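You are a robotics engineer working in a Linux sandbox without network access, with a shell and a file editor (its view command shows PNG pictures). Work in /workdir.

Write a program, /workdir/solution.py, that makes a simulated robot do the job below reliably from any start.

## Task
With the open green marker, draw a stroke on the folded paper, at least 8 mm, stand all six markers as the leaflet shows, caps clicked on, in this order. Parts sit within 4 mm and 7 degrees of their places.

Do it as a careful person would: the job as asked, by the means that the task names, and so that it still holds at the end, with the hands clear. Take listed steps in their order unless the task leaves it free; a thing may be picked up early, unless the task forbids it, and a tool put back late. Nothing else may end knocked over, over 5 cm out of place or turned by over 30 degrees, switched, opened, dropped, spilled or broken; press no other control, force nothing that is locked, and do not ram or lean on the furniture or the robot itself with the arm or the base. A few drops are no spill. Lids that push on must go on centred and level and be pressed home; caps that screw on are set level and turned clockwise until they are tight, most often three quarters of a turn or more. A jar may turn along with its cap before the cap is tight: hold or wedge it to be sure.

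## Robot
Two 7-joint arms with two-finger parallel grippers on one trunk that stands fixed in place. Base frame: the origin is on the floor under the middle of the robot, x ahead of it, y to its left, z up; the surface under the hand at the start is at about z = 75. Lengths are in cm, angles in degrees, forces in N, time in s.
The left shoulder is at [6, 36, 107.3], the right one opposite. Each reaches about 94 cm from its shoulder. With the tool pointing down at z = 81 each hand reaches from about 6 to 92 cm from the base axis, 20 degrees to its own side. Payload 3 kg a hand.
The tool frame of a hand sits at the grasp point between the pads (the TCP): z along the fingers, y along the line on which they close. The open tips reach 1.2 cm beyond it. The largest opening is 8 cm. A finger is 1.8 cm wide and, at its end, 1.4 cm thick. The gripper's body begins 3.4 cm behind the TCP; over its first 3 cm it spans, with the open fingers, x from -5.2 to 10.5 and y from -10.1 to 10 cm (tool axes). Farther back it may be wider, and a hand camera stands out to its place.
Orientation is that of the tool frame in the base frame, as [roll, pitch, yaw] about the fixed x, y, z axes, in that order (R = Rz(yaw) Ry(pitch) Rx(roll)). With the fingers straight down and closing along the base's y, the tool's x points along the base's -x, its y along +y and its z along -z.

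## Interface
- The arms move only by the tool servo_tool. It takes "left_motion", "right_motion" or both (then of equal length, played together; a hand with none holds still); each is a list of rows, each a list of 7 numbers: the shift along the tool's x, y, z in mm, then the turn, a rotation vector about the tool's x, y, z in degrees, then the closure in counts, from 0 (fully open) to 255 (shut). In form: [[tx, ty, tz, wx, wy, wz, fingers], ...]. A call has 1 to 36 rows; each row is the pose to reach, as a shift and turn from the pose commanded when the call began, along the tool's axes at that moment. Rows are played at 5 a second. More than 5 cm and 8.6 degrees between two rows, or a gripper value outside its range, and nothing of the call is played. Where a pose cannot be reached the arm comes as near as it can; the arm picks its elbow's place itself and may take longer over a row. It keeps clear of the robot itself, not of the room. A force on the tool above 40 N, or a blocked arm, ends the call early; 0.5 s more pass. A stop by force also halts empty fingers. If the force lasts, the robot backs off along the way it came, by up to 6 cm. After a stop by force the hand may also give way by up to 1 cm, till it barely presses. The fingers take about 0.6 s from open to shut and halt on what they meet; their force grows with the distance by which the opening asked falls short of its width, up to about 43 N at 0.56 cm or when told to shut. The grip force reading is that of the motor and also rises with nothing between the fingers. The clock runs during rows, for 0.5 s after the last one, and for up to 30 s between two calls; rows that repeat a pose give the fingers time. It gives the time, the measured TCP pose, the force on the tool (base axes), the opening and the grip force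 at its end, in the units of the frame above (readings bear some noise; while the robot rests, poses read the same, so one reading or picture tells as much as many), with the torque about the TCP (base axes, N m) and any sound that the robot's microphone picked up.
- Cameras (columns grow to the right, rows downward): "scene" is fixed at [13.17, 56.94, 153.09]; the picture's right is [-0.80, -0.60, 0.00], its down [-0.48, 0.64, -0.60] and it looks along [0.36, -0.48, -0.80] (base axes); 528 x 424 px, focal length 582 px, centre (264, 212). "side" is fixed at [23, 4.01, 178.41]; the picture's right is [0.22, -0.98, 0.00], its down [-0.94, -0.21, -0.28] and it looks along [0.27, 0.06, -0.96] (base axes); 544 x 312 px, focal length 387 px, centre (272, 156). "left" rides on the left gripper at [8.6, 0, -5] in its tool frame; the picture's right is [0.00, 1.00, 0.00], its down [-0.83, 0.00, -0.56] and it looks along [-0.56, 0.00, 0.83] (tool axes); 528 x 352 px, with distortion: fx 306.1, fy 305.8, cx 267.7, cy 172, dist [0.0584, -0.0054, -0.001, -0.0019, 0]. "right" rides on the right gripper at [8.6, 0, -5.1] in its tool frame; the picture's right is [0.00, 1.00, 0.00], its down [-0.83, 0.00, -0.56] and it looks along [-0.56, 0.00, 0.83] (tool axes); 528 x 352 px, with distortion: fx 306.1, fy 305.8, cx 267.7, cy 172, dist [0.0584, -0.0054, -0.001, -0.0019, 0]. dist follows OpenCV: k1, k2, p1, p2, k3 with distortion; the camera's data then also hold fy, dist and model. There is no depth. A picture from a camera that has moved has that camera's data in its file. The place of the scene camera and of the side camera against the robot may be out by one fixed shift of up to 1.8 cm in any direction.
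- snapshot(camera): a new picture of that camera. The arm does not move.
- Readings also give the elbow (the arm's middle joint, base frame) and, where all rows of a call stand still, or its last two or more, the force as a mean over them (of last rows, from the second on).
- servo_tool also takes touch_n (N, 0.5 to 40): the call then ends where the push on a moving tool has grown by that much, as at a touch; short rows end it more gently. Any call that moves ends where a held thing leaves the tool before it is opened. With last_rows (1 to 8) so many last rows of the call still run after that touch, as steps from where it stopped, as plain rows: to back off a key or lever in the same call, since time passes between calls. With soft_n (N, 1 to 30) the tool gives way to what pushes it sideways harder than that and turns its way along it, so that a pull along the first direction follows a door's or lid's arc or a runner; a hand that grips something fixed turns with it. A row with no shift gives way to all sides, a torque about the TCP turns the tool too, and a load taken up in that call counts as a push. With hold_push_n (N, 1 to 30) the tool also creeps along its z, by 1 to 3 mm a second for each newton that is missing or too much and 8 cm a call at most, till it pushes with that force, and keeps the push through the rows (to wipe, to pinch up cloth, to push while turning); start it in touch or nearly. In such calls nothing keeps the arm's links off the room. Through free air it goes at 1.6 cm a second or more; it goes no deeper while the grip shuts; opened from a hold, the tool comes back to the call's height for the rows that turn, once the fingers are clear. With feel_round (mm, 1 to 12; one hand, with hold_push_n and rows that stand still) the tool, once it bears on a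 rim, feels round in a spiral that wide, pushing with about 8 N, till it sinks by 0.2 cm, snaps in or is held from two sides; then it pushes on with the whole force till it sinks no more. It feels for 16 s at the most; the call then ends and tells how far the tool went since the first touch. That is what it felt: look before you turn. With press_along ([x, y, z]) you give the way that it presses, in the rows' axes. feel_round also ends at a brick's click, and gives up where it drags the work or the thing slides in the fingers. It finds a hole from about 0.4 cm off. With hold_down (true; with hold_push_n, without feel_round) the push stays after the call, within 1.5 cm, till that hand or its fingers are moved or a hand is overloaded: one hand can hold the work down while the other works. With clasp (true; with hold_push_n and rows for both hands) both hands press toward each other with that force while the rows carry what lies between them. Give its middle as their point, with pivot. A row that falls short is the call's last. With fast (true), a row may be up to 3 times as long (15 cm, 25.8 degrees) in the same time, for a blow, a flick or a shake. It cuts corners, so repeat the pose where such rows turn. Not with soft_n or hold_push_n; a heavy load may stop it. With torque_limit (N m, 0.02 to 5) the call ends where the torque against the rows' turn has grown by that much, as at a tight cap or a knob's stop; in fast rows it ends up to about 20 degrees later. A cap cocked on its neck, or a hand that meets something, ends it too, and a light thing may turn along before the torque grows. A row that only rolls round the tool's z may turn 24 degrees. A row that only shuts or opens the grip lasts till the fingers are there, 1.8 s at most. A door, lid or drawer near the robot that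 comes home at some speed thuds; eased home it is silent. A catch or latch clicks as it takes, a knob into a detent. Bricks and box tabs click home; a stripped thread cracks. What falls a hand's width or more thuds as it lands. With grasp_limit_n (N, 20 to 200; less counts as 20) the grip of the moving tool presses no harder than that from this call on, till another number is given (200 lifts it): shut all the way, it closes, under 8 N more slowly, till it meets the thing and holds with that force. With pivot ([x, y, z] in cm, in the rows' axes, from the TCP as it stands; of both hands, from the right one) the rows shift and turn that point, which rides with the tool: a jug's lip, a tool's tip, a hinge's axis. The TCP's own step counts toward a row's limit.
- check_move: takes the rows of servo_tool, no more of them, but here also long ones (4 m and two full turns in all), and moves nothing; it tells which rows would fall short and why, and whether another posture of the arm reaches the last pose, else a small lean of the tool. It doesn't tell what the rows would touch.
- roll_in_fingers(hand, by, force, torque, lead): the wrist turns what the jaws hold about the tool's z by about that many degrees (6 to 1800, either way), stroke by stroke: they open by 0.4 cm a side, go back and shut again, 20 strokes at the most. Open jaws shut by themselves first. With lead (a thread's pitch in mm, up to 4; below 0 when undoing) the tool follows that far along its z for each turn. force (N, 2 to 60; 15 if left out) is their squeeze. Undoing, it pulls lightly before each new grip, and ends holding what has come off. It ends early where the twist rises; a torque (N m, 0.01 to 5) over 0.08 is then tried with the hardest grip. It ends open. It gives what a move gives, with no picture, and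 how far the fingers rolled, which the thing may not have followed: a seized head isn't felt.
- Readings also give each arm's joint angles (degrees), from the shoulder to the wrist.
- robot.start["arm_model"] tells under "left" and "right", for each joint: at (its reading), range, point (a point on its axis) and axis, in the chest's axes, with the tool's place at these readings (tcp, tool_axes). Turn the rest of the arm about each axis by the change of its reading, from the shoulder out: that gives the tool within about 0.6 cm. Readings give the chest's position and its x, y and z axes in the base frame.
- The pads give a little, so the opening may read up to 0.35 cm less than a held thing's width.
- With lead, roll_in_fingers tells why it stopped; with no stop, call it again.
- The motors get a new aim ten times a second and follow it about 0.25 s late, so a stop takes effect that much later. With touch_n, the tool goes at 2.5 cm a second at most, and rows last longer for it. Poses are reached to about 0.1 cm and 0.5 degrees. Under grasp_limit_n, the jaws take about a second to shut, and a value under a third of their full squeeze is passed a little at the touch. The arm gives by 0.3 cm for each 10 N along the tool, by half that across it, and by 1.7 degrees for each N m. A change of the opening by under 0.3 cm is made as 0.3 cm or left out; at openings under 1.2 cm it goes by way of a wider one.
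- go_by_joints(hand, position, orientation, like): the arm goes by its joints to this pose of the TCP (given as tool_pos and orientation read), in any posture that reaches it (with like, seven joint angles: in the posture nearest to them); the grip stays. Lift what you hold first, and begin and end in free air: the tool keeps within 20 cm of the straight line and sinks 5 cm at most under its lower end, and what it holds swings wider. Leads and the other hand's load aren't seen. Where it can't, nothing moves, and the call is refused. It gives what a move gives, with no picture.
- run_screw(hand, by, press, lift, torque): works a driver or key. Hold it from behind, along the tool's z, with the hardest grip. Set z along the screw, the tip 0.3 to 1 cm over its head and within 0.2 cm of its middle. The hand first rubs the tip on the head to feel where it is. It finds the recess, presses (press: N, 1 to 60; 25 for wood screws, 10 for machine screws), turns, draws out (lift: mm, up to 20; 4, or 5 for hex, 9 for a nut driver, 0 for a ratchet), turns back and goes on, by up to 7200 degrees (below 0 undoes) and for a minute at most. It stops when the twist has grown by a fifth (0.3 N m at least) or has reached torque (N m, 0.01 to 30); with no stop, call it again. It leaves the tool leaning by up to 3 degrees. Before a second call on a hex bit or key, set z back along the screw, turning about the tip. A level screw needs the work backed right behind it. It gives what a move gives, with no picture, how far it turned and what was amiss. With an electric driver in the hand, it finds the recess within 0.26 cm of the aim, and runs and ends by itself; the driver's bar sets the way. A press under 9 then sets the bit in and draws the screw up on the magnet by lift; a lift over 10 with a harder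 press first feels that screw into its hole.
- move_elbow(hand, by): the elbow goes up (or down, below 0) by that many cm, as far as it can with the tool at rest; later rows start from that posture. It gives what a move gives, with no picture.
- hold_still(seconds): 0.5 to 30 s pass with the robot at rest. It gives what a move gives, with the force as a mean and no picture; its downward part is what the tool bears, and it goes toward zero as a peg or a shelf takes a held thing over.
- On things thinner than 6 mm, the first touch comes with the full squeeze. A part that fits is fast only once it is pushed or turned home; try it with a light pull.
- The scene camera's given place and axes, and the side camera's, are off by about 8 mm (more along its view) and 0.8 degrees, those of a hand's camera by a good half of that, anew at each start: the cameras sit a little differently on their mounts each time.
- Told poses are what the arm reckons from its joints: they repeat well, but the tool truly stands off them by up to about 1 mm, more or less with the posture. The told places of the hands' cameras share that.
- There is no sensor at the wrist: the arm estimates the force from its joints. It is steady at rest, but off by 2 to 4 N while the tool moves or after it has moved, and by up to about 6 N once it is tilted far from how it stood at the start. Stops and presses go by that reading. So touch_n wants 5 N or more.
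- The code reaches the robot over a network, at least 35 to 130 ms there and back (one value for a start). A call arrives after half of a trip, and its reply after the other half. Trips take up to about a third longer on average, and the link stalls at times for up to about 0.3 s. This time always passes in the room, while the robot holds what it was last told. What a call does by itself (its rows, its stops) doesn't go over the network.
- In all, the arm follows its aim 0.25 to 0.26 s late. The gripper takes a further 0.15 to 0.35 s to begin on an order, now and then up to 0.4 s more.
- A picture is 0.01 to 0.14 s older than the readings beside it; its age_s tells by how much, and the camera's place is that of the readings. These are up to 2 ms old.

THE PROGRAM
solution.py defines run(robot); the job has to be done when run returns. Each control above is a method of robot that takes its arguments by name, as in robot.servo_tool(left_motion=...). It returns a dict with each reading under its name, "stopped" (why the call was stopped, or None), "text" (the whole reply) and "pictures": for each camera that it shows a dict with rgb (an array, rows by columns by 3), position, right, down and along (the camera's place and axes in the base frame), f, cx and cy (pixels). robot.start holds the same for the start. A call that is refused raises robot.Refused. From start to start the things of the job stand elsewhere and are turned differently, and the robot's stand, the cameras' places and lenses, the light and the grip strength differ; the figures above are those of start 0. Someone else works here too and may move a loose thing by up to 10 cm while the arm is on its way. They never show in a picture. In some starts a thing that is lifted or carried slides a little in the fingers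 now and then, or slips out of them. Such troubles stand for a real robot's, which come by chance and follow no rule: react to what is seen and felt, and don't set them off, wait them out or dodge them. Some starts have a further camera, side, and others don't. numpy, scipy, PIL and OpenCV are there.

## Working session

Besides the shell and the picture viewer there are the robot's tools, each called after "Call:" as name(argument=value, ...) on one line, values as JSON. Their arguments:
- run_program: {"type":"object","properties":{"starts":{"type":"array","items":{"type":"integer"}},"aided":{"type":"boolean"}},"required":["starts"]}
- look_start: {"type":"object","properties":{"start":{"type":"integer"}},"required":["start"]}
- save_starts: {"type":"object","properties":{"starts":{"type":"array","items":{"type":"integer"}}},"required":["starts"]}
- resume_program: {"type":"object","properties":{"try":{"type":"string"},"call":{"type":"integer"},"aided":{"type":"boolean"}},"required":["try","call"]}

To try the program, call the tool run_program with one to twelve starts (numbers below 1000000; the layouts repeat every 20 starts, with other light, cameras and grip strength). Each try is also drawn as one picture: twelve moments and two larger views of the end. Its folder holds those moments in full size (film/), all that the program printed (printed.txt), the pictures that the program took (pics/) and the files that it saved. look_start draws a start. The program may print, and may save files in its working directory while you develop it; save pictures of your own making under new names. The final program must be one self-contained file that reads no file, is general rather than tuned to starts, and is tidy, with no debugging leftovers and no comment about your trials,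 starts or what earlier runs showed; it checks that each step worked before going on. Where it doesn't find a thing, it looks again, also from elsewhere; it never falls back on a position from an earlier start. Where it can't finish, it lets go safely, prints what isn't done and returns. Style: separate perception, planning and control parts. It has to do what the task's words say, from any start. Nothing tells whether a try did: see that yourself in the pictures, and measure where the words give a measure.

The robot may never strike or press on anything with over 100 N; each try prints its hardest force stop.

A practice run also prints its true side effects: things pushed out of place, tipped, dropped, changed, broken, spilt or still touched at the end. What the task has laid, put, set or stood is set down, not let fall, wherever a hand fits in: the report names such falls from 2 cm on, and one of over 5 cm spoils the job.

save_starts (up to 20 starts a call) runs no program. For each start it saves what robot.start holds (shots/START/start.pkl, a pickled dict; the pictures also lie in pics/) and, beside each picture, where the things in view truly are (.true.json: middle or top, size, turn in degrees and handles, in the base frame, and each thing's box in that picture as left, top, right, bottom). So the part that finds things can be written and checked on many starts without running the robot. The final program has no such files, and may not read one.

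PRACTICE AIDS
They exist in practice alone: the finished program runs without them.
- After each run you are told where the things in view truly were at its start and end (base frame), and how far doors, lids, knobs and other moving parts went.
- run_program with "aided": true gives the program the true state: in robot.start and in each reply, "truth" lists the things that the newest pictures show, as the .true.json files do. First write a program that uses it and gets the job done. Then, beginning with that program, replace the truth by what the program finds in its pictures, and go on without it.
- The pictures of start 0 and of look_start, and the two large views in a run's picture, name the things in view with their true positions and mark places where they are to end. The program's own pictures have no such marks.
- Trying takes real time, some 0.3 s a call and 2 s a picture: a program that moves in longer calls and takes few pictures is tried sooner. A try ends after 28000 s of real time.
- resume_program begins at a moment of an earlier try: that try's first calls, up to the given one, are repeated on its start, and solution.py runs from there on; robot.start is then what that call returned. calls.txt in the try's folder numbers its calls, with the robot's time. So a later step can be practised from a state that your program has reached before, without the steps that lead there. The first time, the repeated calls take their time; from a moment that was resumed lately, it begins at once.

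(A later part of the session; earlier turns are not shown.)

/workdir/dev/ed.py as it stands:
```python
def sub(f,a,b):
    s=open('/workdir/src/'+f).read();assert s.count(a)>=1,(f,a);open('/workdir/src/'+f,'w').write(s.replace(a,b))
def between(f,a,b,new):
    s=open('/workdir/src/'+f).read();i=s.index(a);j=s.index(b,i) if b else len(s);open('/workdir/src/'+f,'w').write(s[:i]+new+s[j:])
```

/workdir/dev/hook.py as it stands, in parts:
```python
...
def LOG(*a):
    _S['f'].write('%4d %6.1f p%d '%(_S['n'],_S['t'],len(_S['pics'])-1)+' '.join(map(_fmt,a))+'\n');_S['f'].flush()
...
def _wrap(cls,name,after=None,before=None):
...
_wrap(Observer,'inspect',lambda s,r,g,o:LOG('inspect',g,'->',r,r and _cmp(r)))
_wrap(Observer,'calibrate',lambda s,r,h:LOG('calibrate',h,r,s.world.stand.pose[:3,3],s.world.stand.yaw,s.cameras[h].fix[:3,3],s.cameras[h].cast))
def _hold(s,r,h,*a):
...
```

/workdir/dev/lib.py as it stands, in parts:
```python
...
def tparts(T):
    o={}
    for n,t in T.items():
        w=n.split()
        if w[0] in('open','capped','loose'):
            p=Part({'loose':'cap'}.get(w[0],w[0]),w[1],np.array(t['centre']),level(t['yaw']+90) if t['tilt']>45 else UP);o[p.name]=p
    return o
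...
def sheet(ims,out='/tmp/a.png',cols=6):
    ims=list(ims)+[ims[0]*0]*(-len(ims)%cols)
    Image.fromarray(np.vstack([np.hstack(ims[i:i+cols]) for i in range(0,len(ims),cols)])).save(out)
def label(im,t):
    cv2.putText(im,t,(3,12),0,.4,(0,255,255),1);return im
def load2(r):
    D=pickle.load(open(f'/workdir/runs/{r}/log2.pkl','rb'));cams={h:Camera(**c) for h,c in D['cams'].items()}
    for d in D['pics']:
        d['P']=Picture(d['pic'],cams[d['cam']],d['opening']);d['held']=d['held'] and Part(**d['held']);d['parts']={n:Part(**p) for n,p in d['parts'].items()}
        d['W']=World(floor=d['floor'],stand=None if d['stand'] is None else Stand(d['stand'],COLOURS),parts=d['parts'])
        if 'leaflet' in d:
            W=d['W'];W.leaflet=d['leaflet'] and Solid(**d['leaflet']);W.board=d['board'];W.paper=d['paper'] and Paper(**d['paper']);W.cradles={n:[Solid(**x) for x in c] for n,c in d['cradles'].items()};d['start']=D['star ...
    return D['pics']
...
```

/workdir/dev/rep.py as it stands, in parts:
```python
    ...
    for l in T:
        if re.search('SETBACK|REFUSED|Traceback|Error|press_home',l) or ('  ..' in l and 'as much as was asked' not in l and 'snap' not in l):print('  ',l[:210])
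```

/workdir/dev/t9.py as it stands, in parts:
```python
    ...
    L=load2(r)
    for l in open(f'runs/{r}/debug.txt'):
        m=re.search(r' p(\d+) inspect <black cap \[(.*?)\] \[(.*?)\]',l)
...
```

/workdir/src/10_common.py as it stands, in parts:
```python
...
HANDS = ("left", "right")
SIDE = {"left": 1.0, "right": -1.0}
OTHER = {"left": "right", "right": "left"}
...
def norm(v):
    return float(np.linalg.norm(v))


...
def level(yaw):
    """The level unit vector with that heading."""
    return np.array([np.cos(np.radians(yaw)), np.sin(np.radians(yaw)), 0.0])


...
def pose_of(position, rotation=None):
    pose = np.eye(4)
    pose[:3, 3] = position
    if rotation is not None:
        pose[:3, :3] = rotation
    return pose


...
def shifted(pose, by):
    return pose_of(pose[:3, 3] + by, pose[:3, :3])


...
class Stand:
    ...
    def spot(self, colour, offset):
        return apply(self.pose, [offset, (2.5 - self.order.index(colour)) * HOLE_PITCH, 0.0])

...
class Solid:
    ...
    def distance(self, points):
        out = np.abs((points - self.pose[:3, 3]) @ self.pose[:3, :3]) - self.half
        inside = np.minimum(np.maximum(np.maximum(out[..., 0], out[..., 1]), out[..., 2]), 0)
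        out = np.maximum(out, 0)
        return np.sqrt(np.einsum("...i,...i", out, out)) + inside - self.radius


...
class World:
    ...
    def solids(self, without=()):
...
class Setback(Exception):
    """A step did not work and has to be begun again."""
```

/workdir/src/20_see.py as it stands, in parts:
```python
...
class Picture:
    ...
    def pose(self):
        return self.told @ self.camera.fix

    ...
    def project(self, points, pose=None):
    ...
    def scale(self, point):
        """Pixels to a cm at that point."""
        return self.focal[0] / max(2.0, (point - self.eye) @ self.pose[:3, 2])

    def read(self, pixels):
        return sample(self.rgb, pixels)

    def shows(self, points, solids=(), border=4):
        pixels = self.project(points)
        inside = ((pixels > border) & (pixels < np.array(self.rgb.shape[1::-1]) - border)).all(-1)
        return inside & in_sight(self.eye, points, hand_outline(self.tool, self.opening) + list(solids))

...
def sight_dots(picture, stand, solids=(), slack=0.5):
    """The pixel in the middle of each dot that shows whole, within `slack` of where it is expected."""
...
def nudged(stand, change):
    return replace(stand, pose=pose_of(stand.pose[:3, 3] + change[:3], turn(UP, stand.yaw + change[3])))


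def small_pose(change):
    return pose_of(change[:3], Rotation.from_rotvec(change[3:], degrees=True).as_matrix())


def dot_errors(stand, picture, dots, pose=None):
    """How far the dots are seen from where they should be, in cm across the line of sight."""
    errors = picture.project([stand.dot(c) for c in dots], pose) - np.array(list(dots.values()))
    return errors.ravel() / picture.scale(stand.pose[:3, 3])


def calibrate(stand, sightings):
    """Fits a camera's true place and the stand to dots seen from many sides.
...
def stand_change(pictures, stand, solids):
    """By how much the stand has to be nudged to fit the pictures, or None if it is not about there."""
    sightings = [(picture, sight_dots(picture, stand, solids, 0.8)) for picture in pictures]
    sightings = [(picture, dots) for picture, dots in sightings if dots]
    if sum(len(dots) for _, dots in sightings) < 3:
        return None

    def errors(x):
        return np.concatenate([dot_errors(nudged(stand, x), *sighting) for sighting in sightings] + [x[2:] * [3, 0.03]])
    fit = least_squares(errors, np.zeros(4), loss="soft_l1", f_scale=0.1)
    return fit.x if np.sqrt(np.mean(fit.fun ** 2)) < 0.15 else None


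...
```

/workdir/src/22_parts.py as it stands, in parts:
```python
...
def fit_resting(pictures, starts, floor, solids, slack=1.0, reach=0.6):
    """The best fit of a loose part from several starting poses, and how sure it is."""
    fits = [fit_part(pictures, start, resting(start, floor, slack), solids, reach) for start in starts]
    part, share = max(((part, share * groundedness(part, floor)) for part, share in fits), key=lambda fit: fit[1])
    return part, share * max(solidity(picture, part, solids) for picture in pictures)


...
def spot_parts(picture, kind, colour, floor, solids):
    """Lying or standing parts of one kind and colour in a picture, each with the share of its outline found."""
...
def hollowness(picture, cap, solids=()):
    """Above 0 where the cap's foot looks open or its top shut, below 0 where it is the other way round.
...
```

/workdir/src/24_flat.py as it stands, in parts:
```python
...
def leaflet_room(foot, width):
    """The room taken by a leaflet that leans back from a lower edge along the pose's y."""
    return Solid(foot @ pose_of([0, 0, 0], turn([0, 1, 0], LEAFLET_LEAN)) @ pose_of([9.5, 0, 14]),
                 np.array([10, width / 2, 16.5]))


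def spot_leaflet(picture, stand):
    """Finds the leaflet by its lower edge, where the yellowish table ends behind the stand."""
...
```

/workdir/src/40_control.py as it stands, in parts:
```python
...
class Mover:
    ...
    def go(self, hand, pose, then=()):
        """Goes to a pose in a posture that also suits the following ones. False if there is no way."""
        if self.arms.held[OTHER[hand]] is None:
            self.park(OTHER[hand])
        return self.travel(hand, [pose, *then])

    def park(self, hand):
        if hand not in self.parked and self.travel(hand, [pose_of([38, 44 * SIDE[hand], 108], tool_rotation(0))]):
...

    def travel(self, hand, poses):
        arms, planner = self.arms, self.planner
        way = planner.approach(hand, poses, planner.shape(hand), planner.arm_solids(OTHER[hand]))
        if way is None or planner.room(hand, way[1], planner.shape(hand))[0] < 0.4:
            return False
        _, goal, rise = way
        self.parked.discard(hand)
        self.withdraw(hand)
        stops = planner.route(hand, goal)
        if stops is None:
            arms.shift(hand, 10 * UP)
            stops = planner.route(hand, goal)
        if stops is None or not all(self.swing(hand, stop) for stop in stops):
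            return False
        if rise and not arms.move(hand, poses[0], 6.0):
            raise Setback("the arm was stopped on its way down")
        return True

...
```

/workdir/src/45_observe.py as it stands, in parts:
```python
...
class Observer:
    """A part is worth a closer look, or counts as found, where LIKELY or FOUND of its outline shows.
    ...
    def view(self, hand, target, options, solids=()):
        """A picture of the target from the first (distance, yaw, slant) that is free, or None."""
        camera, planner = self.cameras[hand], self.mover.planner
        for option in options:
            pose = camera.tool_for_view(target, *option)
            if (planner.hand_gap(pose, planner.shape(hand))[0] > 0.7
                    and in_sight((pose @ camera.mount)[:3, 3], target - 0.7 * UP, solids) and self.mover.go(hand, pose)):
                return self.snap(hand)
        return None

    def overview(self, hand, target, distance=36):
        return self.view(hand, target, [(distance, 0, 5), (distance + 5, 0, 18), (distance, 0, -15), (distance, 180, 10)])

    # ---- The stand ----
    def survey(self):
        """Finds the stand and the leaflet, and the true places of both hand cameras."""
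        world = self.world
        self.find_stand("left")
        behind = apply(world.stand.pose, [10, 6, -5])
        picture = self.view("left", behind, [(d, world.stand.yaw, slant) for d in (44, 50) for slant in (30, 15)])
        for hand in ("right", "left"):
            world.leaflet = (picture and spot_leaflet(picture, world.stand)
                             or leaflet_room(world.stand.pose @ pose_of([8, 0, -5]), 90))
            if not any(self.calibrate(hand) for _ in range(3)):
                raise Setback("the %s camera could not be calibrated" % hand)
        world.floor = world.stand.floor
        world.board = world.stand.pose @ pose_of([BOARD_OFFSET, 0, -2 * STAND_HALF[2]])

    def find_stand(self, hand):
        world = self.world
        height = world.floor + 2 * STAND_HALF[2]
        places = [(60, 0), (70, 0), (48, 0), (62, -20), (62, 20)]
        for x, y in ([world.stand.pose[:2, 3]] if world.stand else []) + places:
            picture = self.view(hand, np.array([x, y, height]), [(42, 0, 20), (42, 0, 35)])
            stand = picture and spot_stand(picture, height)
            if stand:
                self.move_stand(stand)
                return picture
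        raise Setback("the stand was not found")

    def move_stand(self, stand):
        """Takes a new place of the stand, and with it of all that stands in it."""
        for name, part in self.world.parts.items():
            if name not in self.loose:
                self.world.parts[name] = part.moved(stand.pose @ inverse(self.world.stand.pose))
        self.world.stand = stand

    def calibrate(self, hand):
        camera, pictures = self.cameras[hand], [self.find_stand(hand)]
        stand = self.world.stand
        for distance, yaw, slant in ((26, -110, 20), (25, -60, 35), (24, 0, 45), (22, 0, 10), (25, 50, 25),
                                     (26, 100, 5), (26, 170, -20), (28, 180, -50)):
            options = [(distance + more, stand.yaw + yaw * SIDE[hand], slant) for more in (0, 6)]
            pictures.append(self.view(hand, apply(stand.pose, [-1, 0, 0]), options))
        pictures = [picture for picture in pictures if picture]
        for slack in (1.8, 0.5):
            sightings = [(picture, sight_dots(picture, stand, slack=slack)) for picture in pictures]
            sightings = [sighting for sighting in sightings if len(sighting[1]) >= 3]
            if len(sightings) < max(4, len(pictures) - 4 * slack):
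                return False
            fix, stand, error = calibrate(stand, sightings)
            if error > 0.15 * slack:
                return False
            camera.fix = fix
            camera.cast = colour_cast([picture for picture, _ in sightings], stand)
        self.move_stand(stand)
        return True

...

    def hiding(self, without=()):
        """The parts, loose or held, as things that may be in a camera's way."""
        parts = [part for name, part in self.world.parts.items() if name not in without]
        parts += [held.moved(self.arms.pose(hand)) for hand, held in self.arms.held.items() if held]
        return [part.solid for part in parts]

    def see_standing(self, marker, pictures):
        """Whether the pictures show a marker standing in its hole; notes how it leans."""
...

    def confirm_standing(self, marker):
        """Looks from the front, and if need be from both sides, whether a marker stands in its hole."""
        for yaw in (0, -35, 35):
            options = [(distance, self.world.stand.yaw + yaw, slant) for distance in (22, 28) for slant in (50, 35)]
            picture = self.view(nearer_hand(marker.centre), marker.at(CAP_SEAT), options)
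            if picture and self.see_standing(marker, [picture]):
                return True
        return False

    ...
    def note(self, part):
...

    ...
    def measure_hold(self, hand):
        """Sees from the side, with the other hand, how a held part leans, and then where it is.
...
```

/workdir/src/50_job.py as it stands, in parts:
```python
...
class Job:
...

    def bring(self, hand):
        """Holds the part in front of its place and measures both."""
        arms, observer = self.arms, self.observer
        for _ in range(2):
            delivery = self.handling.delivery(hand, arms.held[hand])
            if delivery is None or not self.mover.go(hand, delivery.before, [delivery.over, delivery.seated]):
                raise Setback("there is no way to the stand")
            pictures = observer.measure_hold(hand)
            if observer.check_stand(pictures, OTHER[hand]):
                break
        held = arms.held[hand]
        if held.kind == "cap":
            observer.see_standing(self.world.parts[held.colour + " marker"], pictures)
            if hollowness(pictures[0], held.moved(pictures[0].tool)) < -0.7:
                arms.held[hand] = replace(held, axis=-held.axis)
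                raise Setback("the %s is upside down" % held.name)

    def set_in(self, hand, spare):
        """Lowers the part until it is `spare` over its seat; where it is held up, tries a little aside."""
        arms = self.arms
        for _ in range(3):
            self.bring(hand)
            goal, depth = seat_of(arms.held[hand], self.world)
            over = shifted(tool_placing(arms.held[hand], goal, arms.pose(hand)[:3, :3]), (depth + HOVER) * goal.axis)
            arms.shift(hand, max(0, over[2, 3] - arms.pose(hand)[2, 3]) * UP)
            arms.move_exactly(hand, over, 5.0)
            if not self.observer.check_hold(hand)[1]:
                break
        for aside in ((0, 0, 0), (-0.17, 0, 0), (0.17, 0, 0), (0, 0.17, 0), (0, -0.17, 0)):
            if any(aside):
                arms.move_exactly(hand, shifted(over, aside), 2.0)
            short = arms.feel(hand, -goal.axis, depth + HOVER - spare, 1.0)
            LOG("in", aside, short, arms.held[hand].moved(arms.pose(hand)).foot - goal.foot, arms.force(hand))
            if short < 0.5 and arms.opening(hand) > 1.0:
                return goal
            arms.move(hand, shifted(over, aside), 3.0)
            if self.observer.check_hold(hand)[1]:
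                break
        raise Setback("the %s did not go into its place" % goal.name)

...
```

View /tmp/a.png

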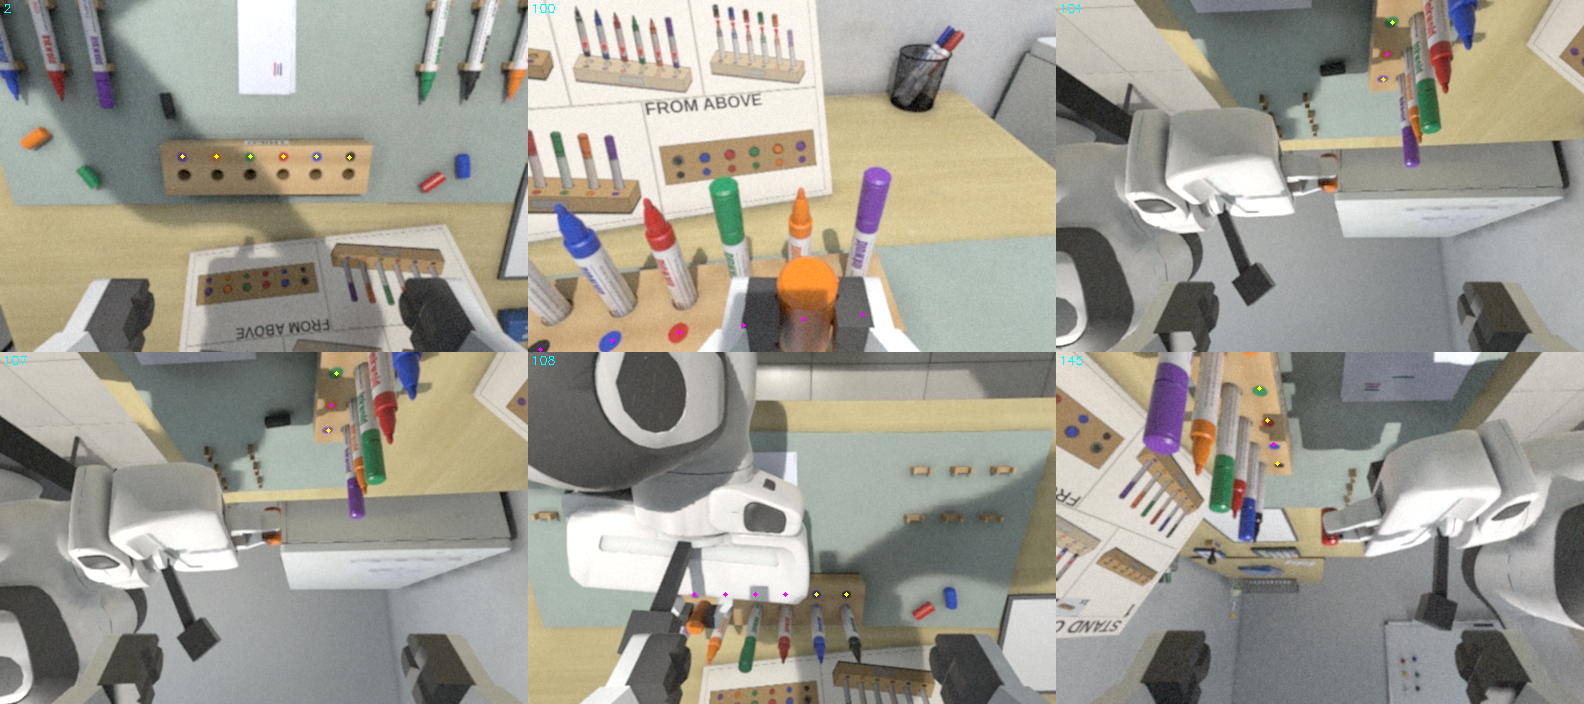

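```bash
cd /workdir && cat > /tmp/e.py <<'E'
exec(open('/workdir/dev/ed.py').read())
between('20_see.py','def calibrate(stand, sightings):','def stand_change','''def calibrate(stand, *series):
    """Fits the stand and the true places of cameras to one series of dot sightings from each camera.

    Returns the cameras' fixes, the stand and the remaining error.
    """
    def unpack(x):
        return [small_pose(change) for change in x[4:].reshape(-1, 6)], nudged(stand, x[:4])

    def errors(x):
        fixes, moved = unpack(x)
        return np.concatenate([dot_errors(moved, picture, dots, picture.told @ fix)
                               for fix, sightings in zip(fixes, series) for picture, dots in sightings])
    fit = least_squares(lambda x: np.append(errors(x), 0.08 * x[4:]), np.zeros(4 + 6 * len(series)),
                        loss="soft_l1", f_scale=0.1)
    return *unpack(fit.x), float(np.sqrt(np.mean(errors(fit.x) ** 2)))


''')
E
python3 /tmp/e.py; cat > dev/t12.py <<'E'
exec(open('/workdir/dev/lib.py').read())
import os
rows=[]
for r in sorted(os.path.basename(os.path.dirname(f)) for f in glob.glob('runs/01*/log2.pkl')):
    L=load2(r)[:20];S=L[-1]['W'].stand;T=np.array([round((S.pose[0,3]-3)/5)*5+3,round((S.pose[1,3]-1)/5)*5+1,80.1])
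    ser=[[(d['P'],x) for d in L if d['cam']==h and 'calibrate' in d['name'] for x in [sight_dots(d['P'],S)] if len(x)>=3] for h in HANDS]
    o=[]
    for s in(ser[:1],ser[1:],ser):
        f,st,e=calibrate(S,*s);o+=[*(st.pose[:3,3]-T),st.yaw,e]
    rows.append(o)
rows=np.array(rows)
np.set_printoptions(precision=3)
print(len(rows));print(np.sqrt((rows**2).mean(0)).reshape(3,5));print(np.abs(rows).max(0).reshape(3,5));print(rows.mean(0).reshape(3,5))
E
python3 dev/t12.py; python3 --version
```

```text
22
[[0.047 0.055 0.071 0.319 0.019]
 [0.035 0.046 0.095 0.219 0.019]
 [0.035 0.039 0.062 0.286 0.036]]
[[0.109 0.12  0.226 0.944 0.041]
 [0.069 0.172 0.319 0.614 0.044]
 [0.061 0.074 0.151 0.621 0.068]]
[[-0.005 -0.002  0.013  0.144  0.017]
 [-0.003 -0.005  0.043  0.101  0.016]
 [-0.004 -0.002  0.028  0.119  0.033]]
Python 3.13.15
```

```bash
cd /workdir && cat > /tmp/e.py <<'E'
exec(open('/workdir/dev/ed.py').read())
between('45_observe.py','        for hand in ("right", "left"):\n            world.leaflet','        world.floor = world.stand.floor','''        series = {}
        for hand in ("right", "left"):
            world.leaflet = (picture and spot_leaflet(picture, world.stand)
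                             or leaflet_room(world.stand.pose @ pose_of([8, 0, -5]), 90))
            series[hand] = self.calibrate(hand) or self.calibrate(hand)
            if not series[hand]:
                raise Setback("the %s camera could not be calibrated" % hand)
        fixes, stand, error = calibrate(world.stand, *series.values())
        if error < 0.1:
            self.move_stand(stand)
            for hand, fix in zip(series, fixes):
                self.cameras[hand].fix = fix
''')
sub('45_observe.py','''    def calibrate(self, hand):
''','''    def calibrate(self, hand):
        """Fits a camera and the stand to views from all round. Returns the sightings, or None."""
''')
sub('45_observe.py','''                return False
            fix, stand, error = calibrate(stand, sightings)
            if error > 0.15 * slack:
                return False
''','''                return None
            (fix,), stand, error = calibrate(stand, sightings)
            if error > 0.15 * slack:
                return None
''')
between('45_observe.py','''        self.move_stand(stand)
        return True

    def check_stand''','    def hiding','''        self.move_stand(stand)
        return sightings

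    def see_stand(self, pictures):
        """Whether the pictures show the stand where it was."""
        change = stand_change(pictures, self.world.stand, self.hiding())
        if change is None or norm(change * [1, 1, 1, 0.15]) > 0.4:
            return False
        self.move_stand(nudged(self.world.stand, change * [0.25, 0.25, 0, 0.15]))
        return True

    def measure_stand(self, hand):
        """Finds the stand anew and measures it from three sides."""
        world, pictures = self.world, [self.find_stand(hand)]
        for yaw in (-40, 40):
            options = [(distance, world.stand.yaw + yaw, slant) for distance in (28, 35, 42) for slant in (20, 5)]
            pictures += filter(None, [self.view(hand, world.stand.pose[:3, 3], options)])
        change = stand_change(pictures, world.stand, self.hiding())
        if change is None:
            raise Setback("the stand could not be measured")
        self.move_stand(nudged(world.stand, change))

''')
sub('20_see.py','for _, dots in sightings) < 3:','for _, dots in sightings) < 2:')
between('50_job.py','    def bring(self, hand):','    def set_in','''    def bring(self, hand):
        """Holds the part in front of its place and measures both; looks for the stand if it is not there."""
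        arms, observer = self.arms, self.observer
        pictures = self.present(hand)
        if not observer.see_place(arms.held[hand], pictures):
            self.mover.step_aside(hand, self.world.stand.pose[:3, 3])
            observer.measure_stand(OTHER[hand])
            pictures = self.present(hand)
            observer.see_place(arms.held[hand], pictures)
        held = arms.held[hand]
        if held.kind == "cap" and hollowness(pictures[0], held.moved(pictures[0].tool)) < -0.7:
            arms.held[hand] = replace(held, axis=-held.axis)
            raise Setback("the %s is upside down" % held.name)

    def present(self, hand):
        delivery = self.handling.delivery(hand, self.arms.held[hand])
        if delivery is None or not self.mover.go(hand, delivery.before, [delivery.over, delivery.seated]):
            raise Setback("there is no way to the stand")
        return self.observer.measure_hold(hand)

''')
sub('45_observe.py','''    def confirm_standing(self''','''    def see_place(self, part, pictures):
        """Whether the pictures show the place of a part where it was: the stand, or for a cap its marker."""
        there = self.see_stand(pictures)
        return (part.kind == "cap" and self.see_standing(self.world.parts[part.colour + " marker"], pictures)) or there

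    def confirm_standing(self''')
sub('40_control.py','''    def travel(self, hand, poses):''','''    def step_aside(self, hand, spot):
        """Takes a hand to its own side of a spot, where it does not hide it, and keeps its load low."""
        pose = self.arms.pose(hand)
        if not self.go(hand, shifted(pose, [0, spot[1] + 27 * SIDE[hand] - pose[1, 3], 0])):
            self.park(hand)

    def travel(self, hand, poses):''')
E
python3 /tmp/e.py
sed -i "s/LOG('calibrate',h,r,/LOG('calibrate',h,bool(r),/" dev/hook.py
cat > dev/faults.py <<'E'
_F=dict(rng=None,drops=0,stand=None,brings=0,paper=0,part=0)
def _finit(s,r,robot):
    g=_F['rng']=np.random.default_rng(int(abs(robot.start['left_tool_pos'][0])*1000));_F['stand']=int(g.integers(1,12))
_wrap(Job,'__init__',_finit)
def _drop(s,r,hand,*a):
    if r and s.held[hand] is not None and _F['drops']<3 and _F['rng'].random()<.13:
        _F['drops']+=1;LOG('FAULT drop',s.held[hand].moved(s.pose(hand)))
        s.robot.servo_tool(**{hand+'_motion':[[0]*6+[100]]*6});s.note(s.robot.servo_tool(**{hand+'_motion':[[0]*6+[255]]*2}))
        raise Setback('fault')
_wrap(Arms,'swing_to',_drop)
def _off(lo,hi):return level(_F['rng'].uniform(0,360))*_F['rng'].uniform(lo,hi)
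def _fstand(s,*a):
    _F['brings']+=1
    if _F['brings']==_F['stand']:o=_off(2,7);LOG('FAULT stand',o);s.observer.move_stand(nudged(s.world.stand,[*o,_F['rng'].uniform(-6,6)]))
_wrap(Job,'bring',None,_fstand)
def _fpaper(s,r):
    if not _F['paper']:_F['paper']=1;o=_off(2,9);LOG('FAULT paper',o);s.world.paper=replace(s.world.paper,pose=shifted(s.world.paper.pose,o))
_wrap(Observer,'find_paper',_fpaper)
_find=Observer.find
def _ffind(s,name):
    p=_find(s,name)
    if _F['part']<1 and _F['rng'].random()<.15:_F['part']+=1;o=_off(.5,4);LOG('FAULT part',name,o);p=s.world.parts[name]=p.moved(pose_of(o))
    return p
Observer.find=_ffind
E
sed -i "s/'SETBACK|REFUSED/'FAULT|SETBACK|REFUSED/" dev/rep.py; dev/build.sh dev/hook.py dev/faults.py
```

```text
2163 solution.py
```

Call:
run_program(starts=[21,23,24,26,29,33], aided=true)

```text
start 21: the program ran to its end; ended at 2280 s after 1432 calls; force stops 0; side effects: none; picture: runs/014_start21/film.png
truly, at the start (base frame, cm): open green marker middle [42.4, 12.0, 77.5], turned -90.0 degrees; folded paper middle [42.0, -8.9, 76.0], its own corners [[35.7, -5.3, 75.9], [35.7, -12.4, 76.1], [48.1, -12.7, 76.1], [48.1, -5.0, 75.9]], 40% lying open; open black marker middle [42.4, 17.5, 77.5], turned -90.0 degrees; open blue marker middle [42.4, -41.0, 77.5], turned -90.0 degrees; open red marker middle [42.4, -35.5, 77.5], turned -90.0 degrees; open orange marker middle [42.4, 23.0, 77.5], turned -90.0 degrees; capped purple marker middle [42.7, -30.0, 77.5], turned -90.0 degrees; loose black cap middle [47.9, -27.1, 76.7], turned -78.0 degrees; loose blue cap middle [56.7, 24.1, 76.7], turned -30.0 degrees; loose red cap middle [59.7, 11.8, 76.7], turned -18.0 degrees; loose green cap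 middle [55.2, -32.1, 76.7], turned -4.0 degrees; loose orange cap middle [57.7, -43.5, 76.7], turned -15.0 degrees; marker stand middle [58.0, -9.0, 78.0], turned -90.0 degrees; trying board middle [49.0, -9.0, 76.3], turned -90.0 degrees; marker stand leaflet middle [79.6, -2.1, 88.3], turned -93.0 degrees
truly, at the end (base frame, cm): open green marker middle [58.5, -11.3, 84.0], turned -90.0 degrees; folded paper middle [42.2, -9.0, 76.0], its own corners [[35.8, -5.5, 75.9], [36.0, -12.6, 76.1], [48.4, -12.6, 76.1], [48.1, -4.9, 75.9]], 38% lying open; open black marker middle [58.6, 2.2, 84.0], turned -166.0 degrees; open blue marker middle [47.1, -26.5, 76.7], turned -75.0 degrees; open red marker middle [58.7, -6.8, 84.0], turned -22.0 degrees; open orange marker middle [58.6, -15.8, 84.0], turned -90.0 degrees; capped purple marker middle [42.7, -30.0, 77.5], turned -91.0 degrees; loose black cap middle [48.1, -28.1, 76.7], turned -79.0 degrees; loose blue cap middle [56.7, 24.1, 76.7], turned -30.0 degrees; loose red cap middle [58.7, -6.8, 89.9], turned 166.0 degrees; loose green cap middle [58.5, -11.3, 89.9], turned -169.0 degrees; loose orange cap middle [58.6, -15.8, 89.9], turned -165.0 degrees; small whiteboard middle [68.5, 45.0, 75.4], turned -87.0 degrees
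truly, parts that move: top desk drawer slides from 0 (shut) to 340 (open) mm: 0 at the start, 0 to 0 on the way, 0 at the end; plus key slides from 0 (shut) to 2 (open) mm: -0 at the start, -0 to -0 on the way, -0 at the end; minus key slides from 0 (shut) to 2 (open) mm: -0 at the start, -0 to -0 on the way, -0 at the end
Setback: the green marker is no longer where it was
Setback: fault
Setback: there is no room to grip the blue marker
Setback: there is no room to grip the blue marker
Setback: there is no room to grip the blue marker
Setback: fault
Setback: the red marker was not found
Setback: the red marker was not found
Setback: the red marker was not found
Setback: fault
Setback: the fingers missed the purple marker
Setback: the fingers missed the purple marker
Setback: the fingers missed the purple marker
Setback: the fingers missed the purple marker
Setback: the fingers met something beside the blue marker
Setback: there is no room to grip the blue marker
Setback: there is no room to grip the blue marker
Setback: there is no room to grip the blue marker
Setback: the fingers missed the purple marker
Setback: the fingers missed the purple marker
Setback: the fingers missed the purple marker
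Setback: the fingers missed the purple marker
Setback: the black cap was not found
Setback: there is no room to grip the black cap
Setback: the black cap was not found
Setback: the black cap was not found
Setback: the black cap was not found
Setback: the black cap was not found
Setback: the black cap was not found
Setback: the black cap was not found
Not done: the blue marker, the purple marker, the blue cap, the purple cap, the black cap

start 23: the program ran to its end; ended at 1230 s after 778 calls; force stops 0; side effects: none; picture: runs/014_start23/film.png
truly, at the start (base frame, cm): open green marker middle [47.4, 7.0, 77.5], turned -90.0 degrees; folded paper middle [47.0, -13.9, 76.0], its own corners [[40.7, -10.3, 75.9], [40.7, -17.4, 76.1], [53.1, -17.7, 76.1], [53.1, -10.0, 75.9]], 40% lying open; open black marker middle [47.4, 12.5, 77.5], turned -90.0 degrees; open blue marker middle [47.4, -46.0, 77.5], turned -90.0 degrees; open red marker middle [47.4, -40.5, 77.5], turned -90.0 degrees; open orange marker middle [47.4, 18.0, 77.5], turned -90.0 degrees; capped purple marker middle [47.8, -35.0, 77.5], turned -90.0 degrees; loose black cap middle [58.8, -34.3, 76.7], turned 14.0 degrees; loose blue cap middle [60.0, 12.8, 76.7], turned 33.0 degrees; loose red cap middle [65.9, 7.5, 76.7], turned 87.0 degrees; loose green cap middle [58.6, -43.6, 76.7], turned 20.0 degrees; loose orange cap middle [60.9, -48.5, 76.7], turned 62.0 degrees; trying board middle [54.0, -14.0, 76.3], turned -90.0 degrees; marker stand middle [63.0, -14.0, 78.0], turned -90.0 degrees; marker stand leaflet middle [86.4, 0.1, 88.3], turned -78.0 degrees; small whiteboard middle [73.5, 40.0, 75.4], turned -87.0 degrees
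truly, at the end (base frame, cm): open green marker middle [63.6, -16.3, 84.0], turned 32.0 degrees; folded paper middle [46.9, -14.1, 76.0], its own corners [[40.6, -10.4, 75.9], [40.5, -17.5, 76.1], [52.9, -18.0, 76.1], [53.0, -10.3, 75.9]], 39% lying open; open black marker middle [63.6, -2.8, 84.0], turned -90.0 degrees; open blue marker middle [63.6, -7.3, 84.0], turned -90.0 degrees; open red marker middle [63.6, -11.8, 84.0], turned -91.0 degrees; open orange marker middle [63.6, -20.7, 84.0], turned -90.0 degrees; capped purple marker middle [63.6, -25.3, 84.3], turned -96.0 degrees; loose black cap middle [63.6, -2.8, 89.9], turned 162.0 degrees; loose blue cap middle [63.6, -7.3, 89.9], turned -165.0 degrees; loose red cap middle [63.6, -11.8, 89.9], turned -165.0 degrees; loose green cap middle [63.6, -16.3, 89.9], turned 162.0 degrees; loose orange cap middle [63.6, -20.7, 89.9], turned 125.0 degrees
truly, parts that move: top desk drawer slides from 0 (shut) to 340 (open) mm: 0 at the start, 0 to 0 on the way, 0 at the end
Setback: the green marker is no longer where it was
Setback: fault
Setback: fault
Setback: fault
The stroke is drawn and all six markers stand capped.

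start 24: the program ran to its end; ended at 1831 s after 1092 calls; force stops 0; side effects: none; picture: runs/014_start24/film.png
truly, at the start (base frame, cm): open green marker middle [57.4, 17.0, 77.5], turned -90.0 degrees; folded paper middle [57.0, -3.9, 76.0], its own corners [[50.7, -0.3, 75.9], [50.7, -7.4, 76.1], [63.1, -7.7, 76.1], [63.1, -0.1, 75.9]], 40% lying open; open black marker middle [57.4, 22.5, 77.5], turned -90.0 degrees; open blue marker middle [57.4, -36.0, 77.5], turned -90.0 degrees; open red marker middle [57.4, -30.5, 77.5], turned -90.0 degrees; open orange marker middle [57.4, 28.0, 77.5], turned -90.0 degrees; capped purple marker middle [57.7, -25.0, 77.5], turned -90.0 degrees; loose black cap middle [68.3, -28.9, 76.7], turned -82.0 degrees; loose blue cap middle [69.5, 20.2, 76.7], turned 47.0 degrees; loose red cap middle [70.4, 12.4, 76.7], turned -21.0 degrees; loose green cap middle [66.6, -34.0, 76.7], turned -83.0 degrees; loose orange cap middle [75.6, -39.0, 76.7], turned -21.0 degrees; marker stand middle [73.0, -4.0, 78.0], turned -90.0 degrees; trying board middle [64.0, -4.0, 76.3], turned -90.0 degrees; marker stand leaflet middle [95.4, 7.5, 88.3], turned -84.0 degrees; small whiteboard middle [83.5, 50.0, 75.4], turned -87.0 degrees
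truly, at the end (base frame, cm): open green marker middle [73.7, -6.2, 84.0], turned -90.0 degrees; folded paper middle [57.9, -4.3, 76.0], its own corners [[52.3, 0.4, 75.9], [51.2, -6.7, 76.1], [63.3, -9.1, 76.1], [64.6, -1.5, 75.9]], 39% lying open; open black marker middle [58.1, 14.3, 76.7], turned -169.0 degrees; open blue marker middle [73.5, 2.7, 84.0], turned -90.0 degrees; open red marker middle [73.5, -1.8, 84.0], turned -89.0 degrees; open orange marker middle [73.6, -10.7, 84.0], turned -51.0 degrees; capped purple marker middle [73.6, -15.2, 84.3], turned -112.0 degrees; loose black cap middle [68.3, -28.9, 76.7], turned -82.0 degrees; loose blue cap middle [73.5, 2.7, 89.9], turned -168.0 degrees; loose red cap middle [73.5, -1.8, 89.9], turned -166.0 degrees; loose green cap middle [73.7, -6.2, 89.9], turned 165.0 degrees; loose orange cap middle [73.6, -10.7, 89.9], turned 152.0 degrees
truly, parts that move: plus key slides from 0 (shut) to 2 (open) mm: -0 at the start, -0 to -0 on the way, -0 at the end; minus key slides from 0 (shut) to 2 (open) mm: -0 at the start, -0 to -0 on the way, -0 at the end; left cabinet drawer slides from 0 (shut) to 330 (open) mm: 0 at the start, 0 to 0 on the way, 0 at the end
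Setback: the paper is no longer where it was
Setback: fault
Setback: the orange marker was not found
Setback: the orange marker was not found
Setback: the orange marker was not found
Setback: the blue marker is no longer where it was
Setback: fault
Setback: the black marker was not found
Setback: the black marker was not found
Setback: the black marker was not found
Setback: fault
Setback: the black marker was not found
Setback: the black marker was not found
Setback: the black marker was not found
Setback: the black marker was not found
Not done: the black marker, the black cap

start 26: the program ran to its end; ended at 1637 s after 1029 calls; force stops 2, the hardest at 40 N; side effects: none; picture: runs/014_start26/film.png
truly, at the start (base frame, cm): open green marker middle [42.4, 22.0, 77.5], turned -90.0 degrees; folded paper middle [42.0, 1.1, 76.0], its own corners [[35.7, 4.7, 75.9], [35.7, -2.4, 76.1], [48.1, -2.7, 76.1], [48.1, 5.0, 75.9]], 40% lying open; open black marker middle [42.4, 27.5, 77.5], turned -90.0 degrees; open blue marker middle [42.4, -31.0, 77.5], turned -90.0 degrees; open red marker middle [42.4, -25.5, 77.5], turned -90.0 degrees; open orange marker middle [42.4, 33.0, 77.5], turned -90.0 degrees; capped purple marker middle [42.8, -20.0, 77.5], turned -90.0 degrees; loose black cap middle [50.8, -14.9, 76.7], turned 82.0 degrees; loose blue cap middle [55.9, 34.3, 76.7], turned -58.0 degrees; loose red cap middle [57.8, 20.8, 76.7], turned -22.0 degrees; loose green cap middle [59.7, -27.7, 76.7], turned -91.0 degrees; loose orange cap middle [52.0, -32.2, 76.7], turned -16.0 degrees; marker stand middle [58.0, 1.0, 78.0], turned -90.0 degrees; trying board middle [49.0, 1.0, 76.3], turned -90.0 degrees; marker stand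 leaflet middle [78.7, 13.4, 88.3], turned -85.0 degrees
truly, at the end (base frame, cm): open green marker middle [58.7, -1.3, 84.0], turned -89.0 degrees; folded paper middle [42.0, 1.1, 76.0], its own corners [[35.7, 4.7, 75.9], [35.7, -2.4, 76.1], [48.1, -2.7, 76.1], [48.1, 4.9, 75.9]], 40% lying open; open black marker middle [38.2, 8.6, 76.7], turned -60.0 degrees; open blue marker middle [58.6, 7.8, 84.0], turned -90.0 degrees; open red marker middle [58.7, 3.3, 84.0], turned -90.0 degrees; open orange marker middle [58.6, -5.7, 84.0], turned -90.0 degrees; capped purple marker middle [45.3, -18.0, 76.7], turned 87.0 degrees; loose black cap middle [50.0, -5.0, 76.7], turned -84.0 degrees; loose blue cap middle [58.6, 7.8, 89.9], turned 166.0 degrees; loose red cap middle [58.7, 3.3, 89.9], turned -108.0 degrees; loose green cap middle [58.7, -1.3, 89.9], turned -166.0 degrees; loose orange cap middle [58.6, -5.7, 89.9], turned -164.0 degrees
truly, parts that move: plus key slides from 0 (shut) to 2 (open) mm: -0 at the start, -0 to -0 on the way, -0 at the end; minus key slides from 0 (shut) to 2 (open) mm: -0 at the start, -0 to -0 on the way, -0 at the end; times key slides from 0 (shut) to 2 (open) mm: -0 at the start, -0 to -0 on the way, -0 at the end; divide key slides from 0 (shut) to 2 (open) mm: -0 at the start, -0 to -0 on the way, -0 at the end; left cabinet drawer slides from 0 (shut) to 330 (open) mm: 0 at the start, 0 to 0 on the way, 0 at the end
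Setback: the paper is no longer where it was
Setback: the black marker is no longer where it was
Setback: fault
Setback: the black marker was not found
Setback: the black marker was not found
Setback: fault
Setback: the fingers met something beside the purple marker
Setback: the fingers met something beside the purple marker
Setback: the fingers met something beside the purple marker
Setback: the black marker was not found
Setback: the black marker was not found
Setback: the black marker was not found
Setback: the black marker was not found
Setback: the fingers met something beside the purple marker
Setback: the fingers met something beside the purple marker
Setback: the fingers met something beside the purple marker
Setback: the fingers met something beside the purple marker
Setback: fault
Not done: the black marker, the purple marker, the black cap, the purple cap

start 29: the program ran to its end; ended at 1646 s after 1007 calls; force stops 0; side effects: none; picture: runs/014_start29/film.png
truly, at the start (base frame, cm): open green marker middle [57.4, 17.0, 77.5], turned -90.0 degrees; folded paper middle [57.0, -3.9, 76.0], its own corners [[50.7, -0.3, 75.9], [50.7, -7.4, 76.1], [63.1, -7.7, 76.1], [63.1, -0.1, 75.9]], 40% lying open; open black marker middle [57.4, 22.5, 77.5], turned -90.0 degrees; open blue marker middle [57.4, -36.0, 77.5], turned -90.0 degrees; open red marker middle [57.4, -30.5, 77.5], turned -90.0 degrees; open orange marker middle [57.4, 28.0, 77.5], turned -90.0 degrees; capped purple marker middle [57.7, -25.0, 77.5], turned -90.0 degrees; loose black cap middle [64.7, -17.4, 76.7], turned -83.0 degrees; loose blue cap middle [73.6, 24.6, 76.7], turned -74.0 degrees; loose red cap middle [76.2, 20.7, 76.7], turned 42.0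 degrees; loose green cap middle [75.0, -29.9, 76.7], turned -61.0 degrees; loose orange cap middle [69.3, -35.7, 76.7], turned 34.0 degrees; trying board middle [64.0, -4.0, 76.3], turned -90.0 degrees; marker stand middle [73.0, -4.0, 78.0], turned -90.0 degrees
truly, at the end (base frame, cm): open green marker middle [65.4, -3.6, 76.7], turned 23.0 degrees; folded paper middle [57.6, -4.6, 76.0], its own corners [[51.2, -1.1, 75.9], [51.4, -8.2, 76.0], [63.8, -8.3, 76.1], [63.6, -0.6, 75.9]], 39% lying open; open black marker middle [73.5, 7.2, 84.0], turned -90.0 degrees; open blue marker middle [73.6, 2.7, 84.0], turned -90.0 degrees; open red marker middle [73.6, -1.8, 84.0], turned 89.0 degrees; open orange marker middle [73.6, -10.8, 84.0], turned 70.0 degrees; capped purple marker middle [73.5, -15.3, 84.3], turned -94.0 degrees; loose black cap middle [73.5, 7.2, 89.9], turned 166.0 degrees; loose blue cap middle [73.6, 2.7, 89.9], turned 168.0 degrees; loose red cap middle [73.6, -1.8, 89.9], turned 155.0 degrees; loose green cap middle [75.0, -29.9, 76.7], turned -61.0 degrees; loose orange cap middle [73.6, -10.8, 89.9], turned -173.0 degrees
truly, parts that move: plus key slides from 0 (shut) to 2 (open) mm: -0 at the start, -0 to -0 on the way, -0 at the end; minus key slides from 0 (shut) to 2 (open) mm: -0 at the start, -0 to -0 on the way, -0 at the end
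Setback: the paper is no longer where it was
Setback: fault
Setback: the green marker was not found
Setback: the green marker was not found
Setback: the green marker was not found
Setback: fault
Setback: the orange marker was not found
Setback: the orange marker was not found
Setback: the orange marker was not found
Setback: fault
Setback: there is no room to grip the green marker
Setback: the green marker is no longer where it was
Setback: there is no room to grip the green marker
Setback: there is no room to grip the green marker
Not done: the green marker, the green cap

start 33: the program ran to its end; ended at 188 s after 135 calls; force stops 0; side effects: none; picture: runs/014_start33/film.png
truly, at the start (base frame, cm): open green marker middle [42.4, 17.0, 77.5], turned -90.0 degrees; folded paper middle [42.0, -3.9, 76.0], its own corners [[35.7, -0.3, 75.9], [35.7, -7.4, 76.1], [48.1, -7.7, 76.1], [48.1, 0.0, 75.9]], 40% lying open; open black marker middle [42.4, 22.5, 77.5], turned -90.0 degrees; open blue marker middle [42.4, -36.0, 77.5], turned -90.0 degrees; open red marker middle [42.4, -30.5, 77.5], turned -90.0 degrees; open orange marker middle [42.4, 28.0, 77.5], turned -90.0 degrees; capped purple marker middle [42.7, -25.0, 77.5], turned -90.0 degrees; loose black cap middle [58.1, -21.5, 76.7], turned -69.0 degrees; loose blue cap middle [59.0, 25.0, 76.7], turned -82.0 degrees; loose red cap middle [56.0, 21.1, 76.7], turned 35.0 degrees; loose green cap middle [60.0, -30.5, 76.7], turned -42.0 degrees; loose orange cap middle [53.9, -38.9, 76.7], turned -1.0 degrees; marker stand middle [58.0, -4.0, 78.0], turned -90.0 degrees; trying board middle [49.0, -4.0, 76.3], turned -90.0 degrees
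truly, at the end (base frame, cm): open green marker middle [38.2, -5.8, 76.8], turned -89.0 degrees; folded paper middle [42.0, -3.9, 76.0], its own corners [[35.7, -0.3, 75.9], [35.8, -7.4, 76.1], [48.1, -7.7, 76.1], [48.1, 0.0, 75.9]], 40% lying open; open black marker middle [42.4, 22.5, 77.5], turned -90.0 degrees; open blue marker middle [42.4, -36.0, 77.5], turned -90.0 degrees; open red marker middle [42.4, -30.5, 77.5], turned -90.0 degrees; open orange marker middle [42.4, 28.0, 77.5], turned -90.0 degrees; capped purple marker middle [42.7, -25.0, 77.5], turned -90.0 degrees; loose black cap middle [58.1, -21.5, 76.7], turned -69.0 degrees; loose blue cap middle [59.0, 25.0, 76.7], turned -82.0 degrees; loose red cap middle [56.1, 21.1, 76.7], turned 35.0 degrees; loose green cap middle [60.0, -30.5, 76.7], turned -42.0 degrees; loose orange cap middle [53.9, -38.9, 76.7], turned -1.0 degrees
Setback: fault
Setback: the paper was not found
Setback: the paper was not found
Setback: the paper was not found
Not done: the stroke, the markers, the caps
```

```bash
cd /workdir; grep -h "FAULT drop" runs/014_*/debug.txt | cut -c1-110; cat > /tmp/x.py <<'E'
exec(open('/workdir/dev/lib.py').read())
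import re
ims=[]
for r in sorted(glob.glob('runs/014_*')):
    r=r[5:];L=load2(r)
    for l in open(f'runs/{r}/debug.txt'):
        m=re.search(r' p(\d+) FAULT drop <(\w+ \w+)',l)
        if not m:continue
        for k in range(int(m[1])+1,len(L)):
            d=L[k];t=tparts(d['truth'])[m[2]];P=d['P']
            if 'overview' in d['name'] and P.shows(t.spine).mean()>.9 and t.centre[2]<82:break
        so=d['W'].solids([m[2]]);f=spot_parts(P,t.kind,t.colour,d['W'].floor,so)
        good=[s for p,s in f if norm(p.centre-t.centre)<2.5]
        c=P.project(t.centre);h=11*P.scale(t.centre);kk=120/h
        im=cv2.warpAffine(P.rgb,np.array([[kk,0,120-kk*c[0]],[0,kk,120-kk*c[1]]]),(240,240)).astype('uint8')
        ims.append(label(im,'%s %d %s %.2f'%(r[9:],k,m[2][:8],max(good,default=0))))
        print(r,k,m[2],t.centre,'found %.2f'%max(good,default=0),'clear %.2f'%min(s.distance(t.spine).min() for s in so),'vis %.2f'%P.shows(t.spine,so).mean(),'fit',[round(fit_resting([P],[x],d['W'].floor,so)[1],2) for x in(t,replace(t,axis=-t.axis))])
sheet(ims,cols=6)
E
python3 /tmp/x.py
```

```text
 208  316.8 p51 FAULT drop <blue marker [ 40.48 -10.85  86.86] [0.669, 0.359, 0.651]>
 278  418.7 p68 FAULT drop <red marker [ 38.9  -21.42  98.  ] [-0.194, -0.501, 0.844]>
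 438  667.9 p111 FAULT drop <black marker [43.5   8.67 91.94] [0.034, 0.122, 0.992]>
 105  146.5 p29 FAULT drop <green marker [43.72 -7.4  82.17] [0.925, 0.006, -0.381]>
 148  219.1 p37 FAULT drop <green marker [ 48.17 -11.11  86.62] [0.91, 0.031, 0.414]>
 526  839.1 p115 FAULT drop <orange cap [ 54.82 -19.8   94.31] [0.009, 0.001, 1.0]>
 153  231.9 p37 FAULT drop <orange marker [ 59.59 -10.81  89.1 ] [0.002, -0.002, 1.0]>
 393  635.8 p97 FAULT drop <black marker [59.56  7.18 89.02] [0.0, -0.001, 1.0]>
 600 1009.6 p150 FAULT drop <orange marker [ 60.75 -10.23  86.02] [0.961, 0.276, 0.024]>
 303  478.3 p71 FAULT drop <black marker [44.64 12.28 89.15] [-0.004, -0.003, 1.0]>
 415  646.3 p100 FAULT drop <purple marker [ 43.72 -15.28  85.38] [0.868, 0.13, 0.479]>
 924 1476.4 p222 FAULT drop <red cap [ 53.14  10.74 102.97] [-0.546, 0.812, 0.206]>
 131  195.6 p33 FAULT drop <green marker [58.09  1.76 89.89] [-0.075, -0.003, 0.997]>
 284  485.2 p71 FAULT drop <orange marker [ 59.72 -10.87  89.47] [0.003, -0.001, 1.0]>
 464  799.4 p118 FAULT drop <red marker [59.74 -1.87 89.58] [0.001, 0.003, 1.0]>
  88  117.2 p25 FAULT drop <green marker [38.03 -6.04 84.08] [0.851, -0.0, -0.526]>
014_start21 53 blue marker [ 47.2 -26.8  76.7] found 0.86 clear 0.87 vis 1.00 fit [0.86, 0.21]
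014_start21 69 red marker [ 46.8 -22.6  77.7] found 0.00 clear 0.27 vis 1.00 fit [0.94, 0.31]
014_start21 112 black marker [43.2 15.2 76.7] found 0.67 clear 1.14 vis 1.00 fit [0.68, 0.32]
014_start23 30 green marker [43.5 -7.4 76.7] found 0.96 clear 9.54 vis 1.00 fit [0.96, 0.17]
014_start23 38 green marker [ 49.2 -13.1  76.8] found 0.88 clear 3.82 vis 1.00 fit [0.19, 0.88]
014_start23 116 orange cap [ 54.7 -19.7  77.6] found 1.00 clear 4.75 vis 1.00 fit [1.0, 1.0]
014_start24 84 orange marker [65.1 -6.2 76.7] found 0.82 clear 0.34 vis 1.00 fit [0.82, 0.24]
014_start24 247 black marker [58.1 14.3 76.7] found 0.86 clear 1.55 vis 1.00 fit [0.3, 0.86]
014_start24 151 orange marker [ 60.6 -10.3  76.7] found 0.96 clear 2.72 vis 1.00 fit [0.96, 0.14]
014_start26 242 black marker [38.2  8.6 76.7] found 0.00 clear -0.55 vis 0.00 fit [0.0, 0.0]
014_start26 101 purple marker [ 45.3 -18.   76.7] found 0.97 clear 0.73 vis 1.00 fit [0.48, 0.97]
014_start26 223 red cap [49.9 14.6 76.7] found 0.90 clear 3.98 vis 1.00 fit [0.9, 0.9]
014_start29 72 green marker [64.2 -4.2 76.8] found 0.84 clear 2.85 vis 1.00 fit [0.19, 0.84]
014_start29 119 orange marker [55.3  2.3 76.8] found 0.96 clear 4.67 vis 1.00 fit [0.13, 0.96]
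014_start29 119 red marker [54.1 -7.7 76.8] found 0.93 clear 3.98 vis 1.00 fit [0.17, 0.93]
014_start33 26 green marker [38.2 -5.8 76.8] found 0.95 clear 9.89 vis 1.00 fit [0.95, 0.23]
```

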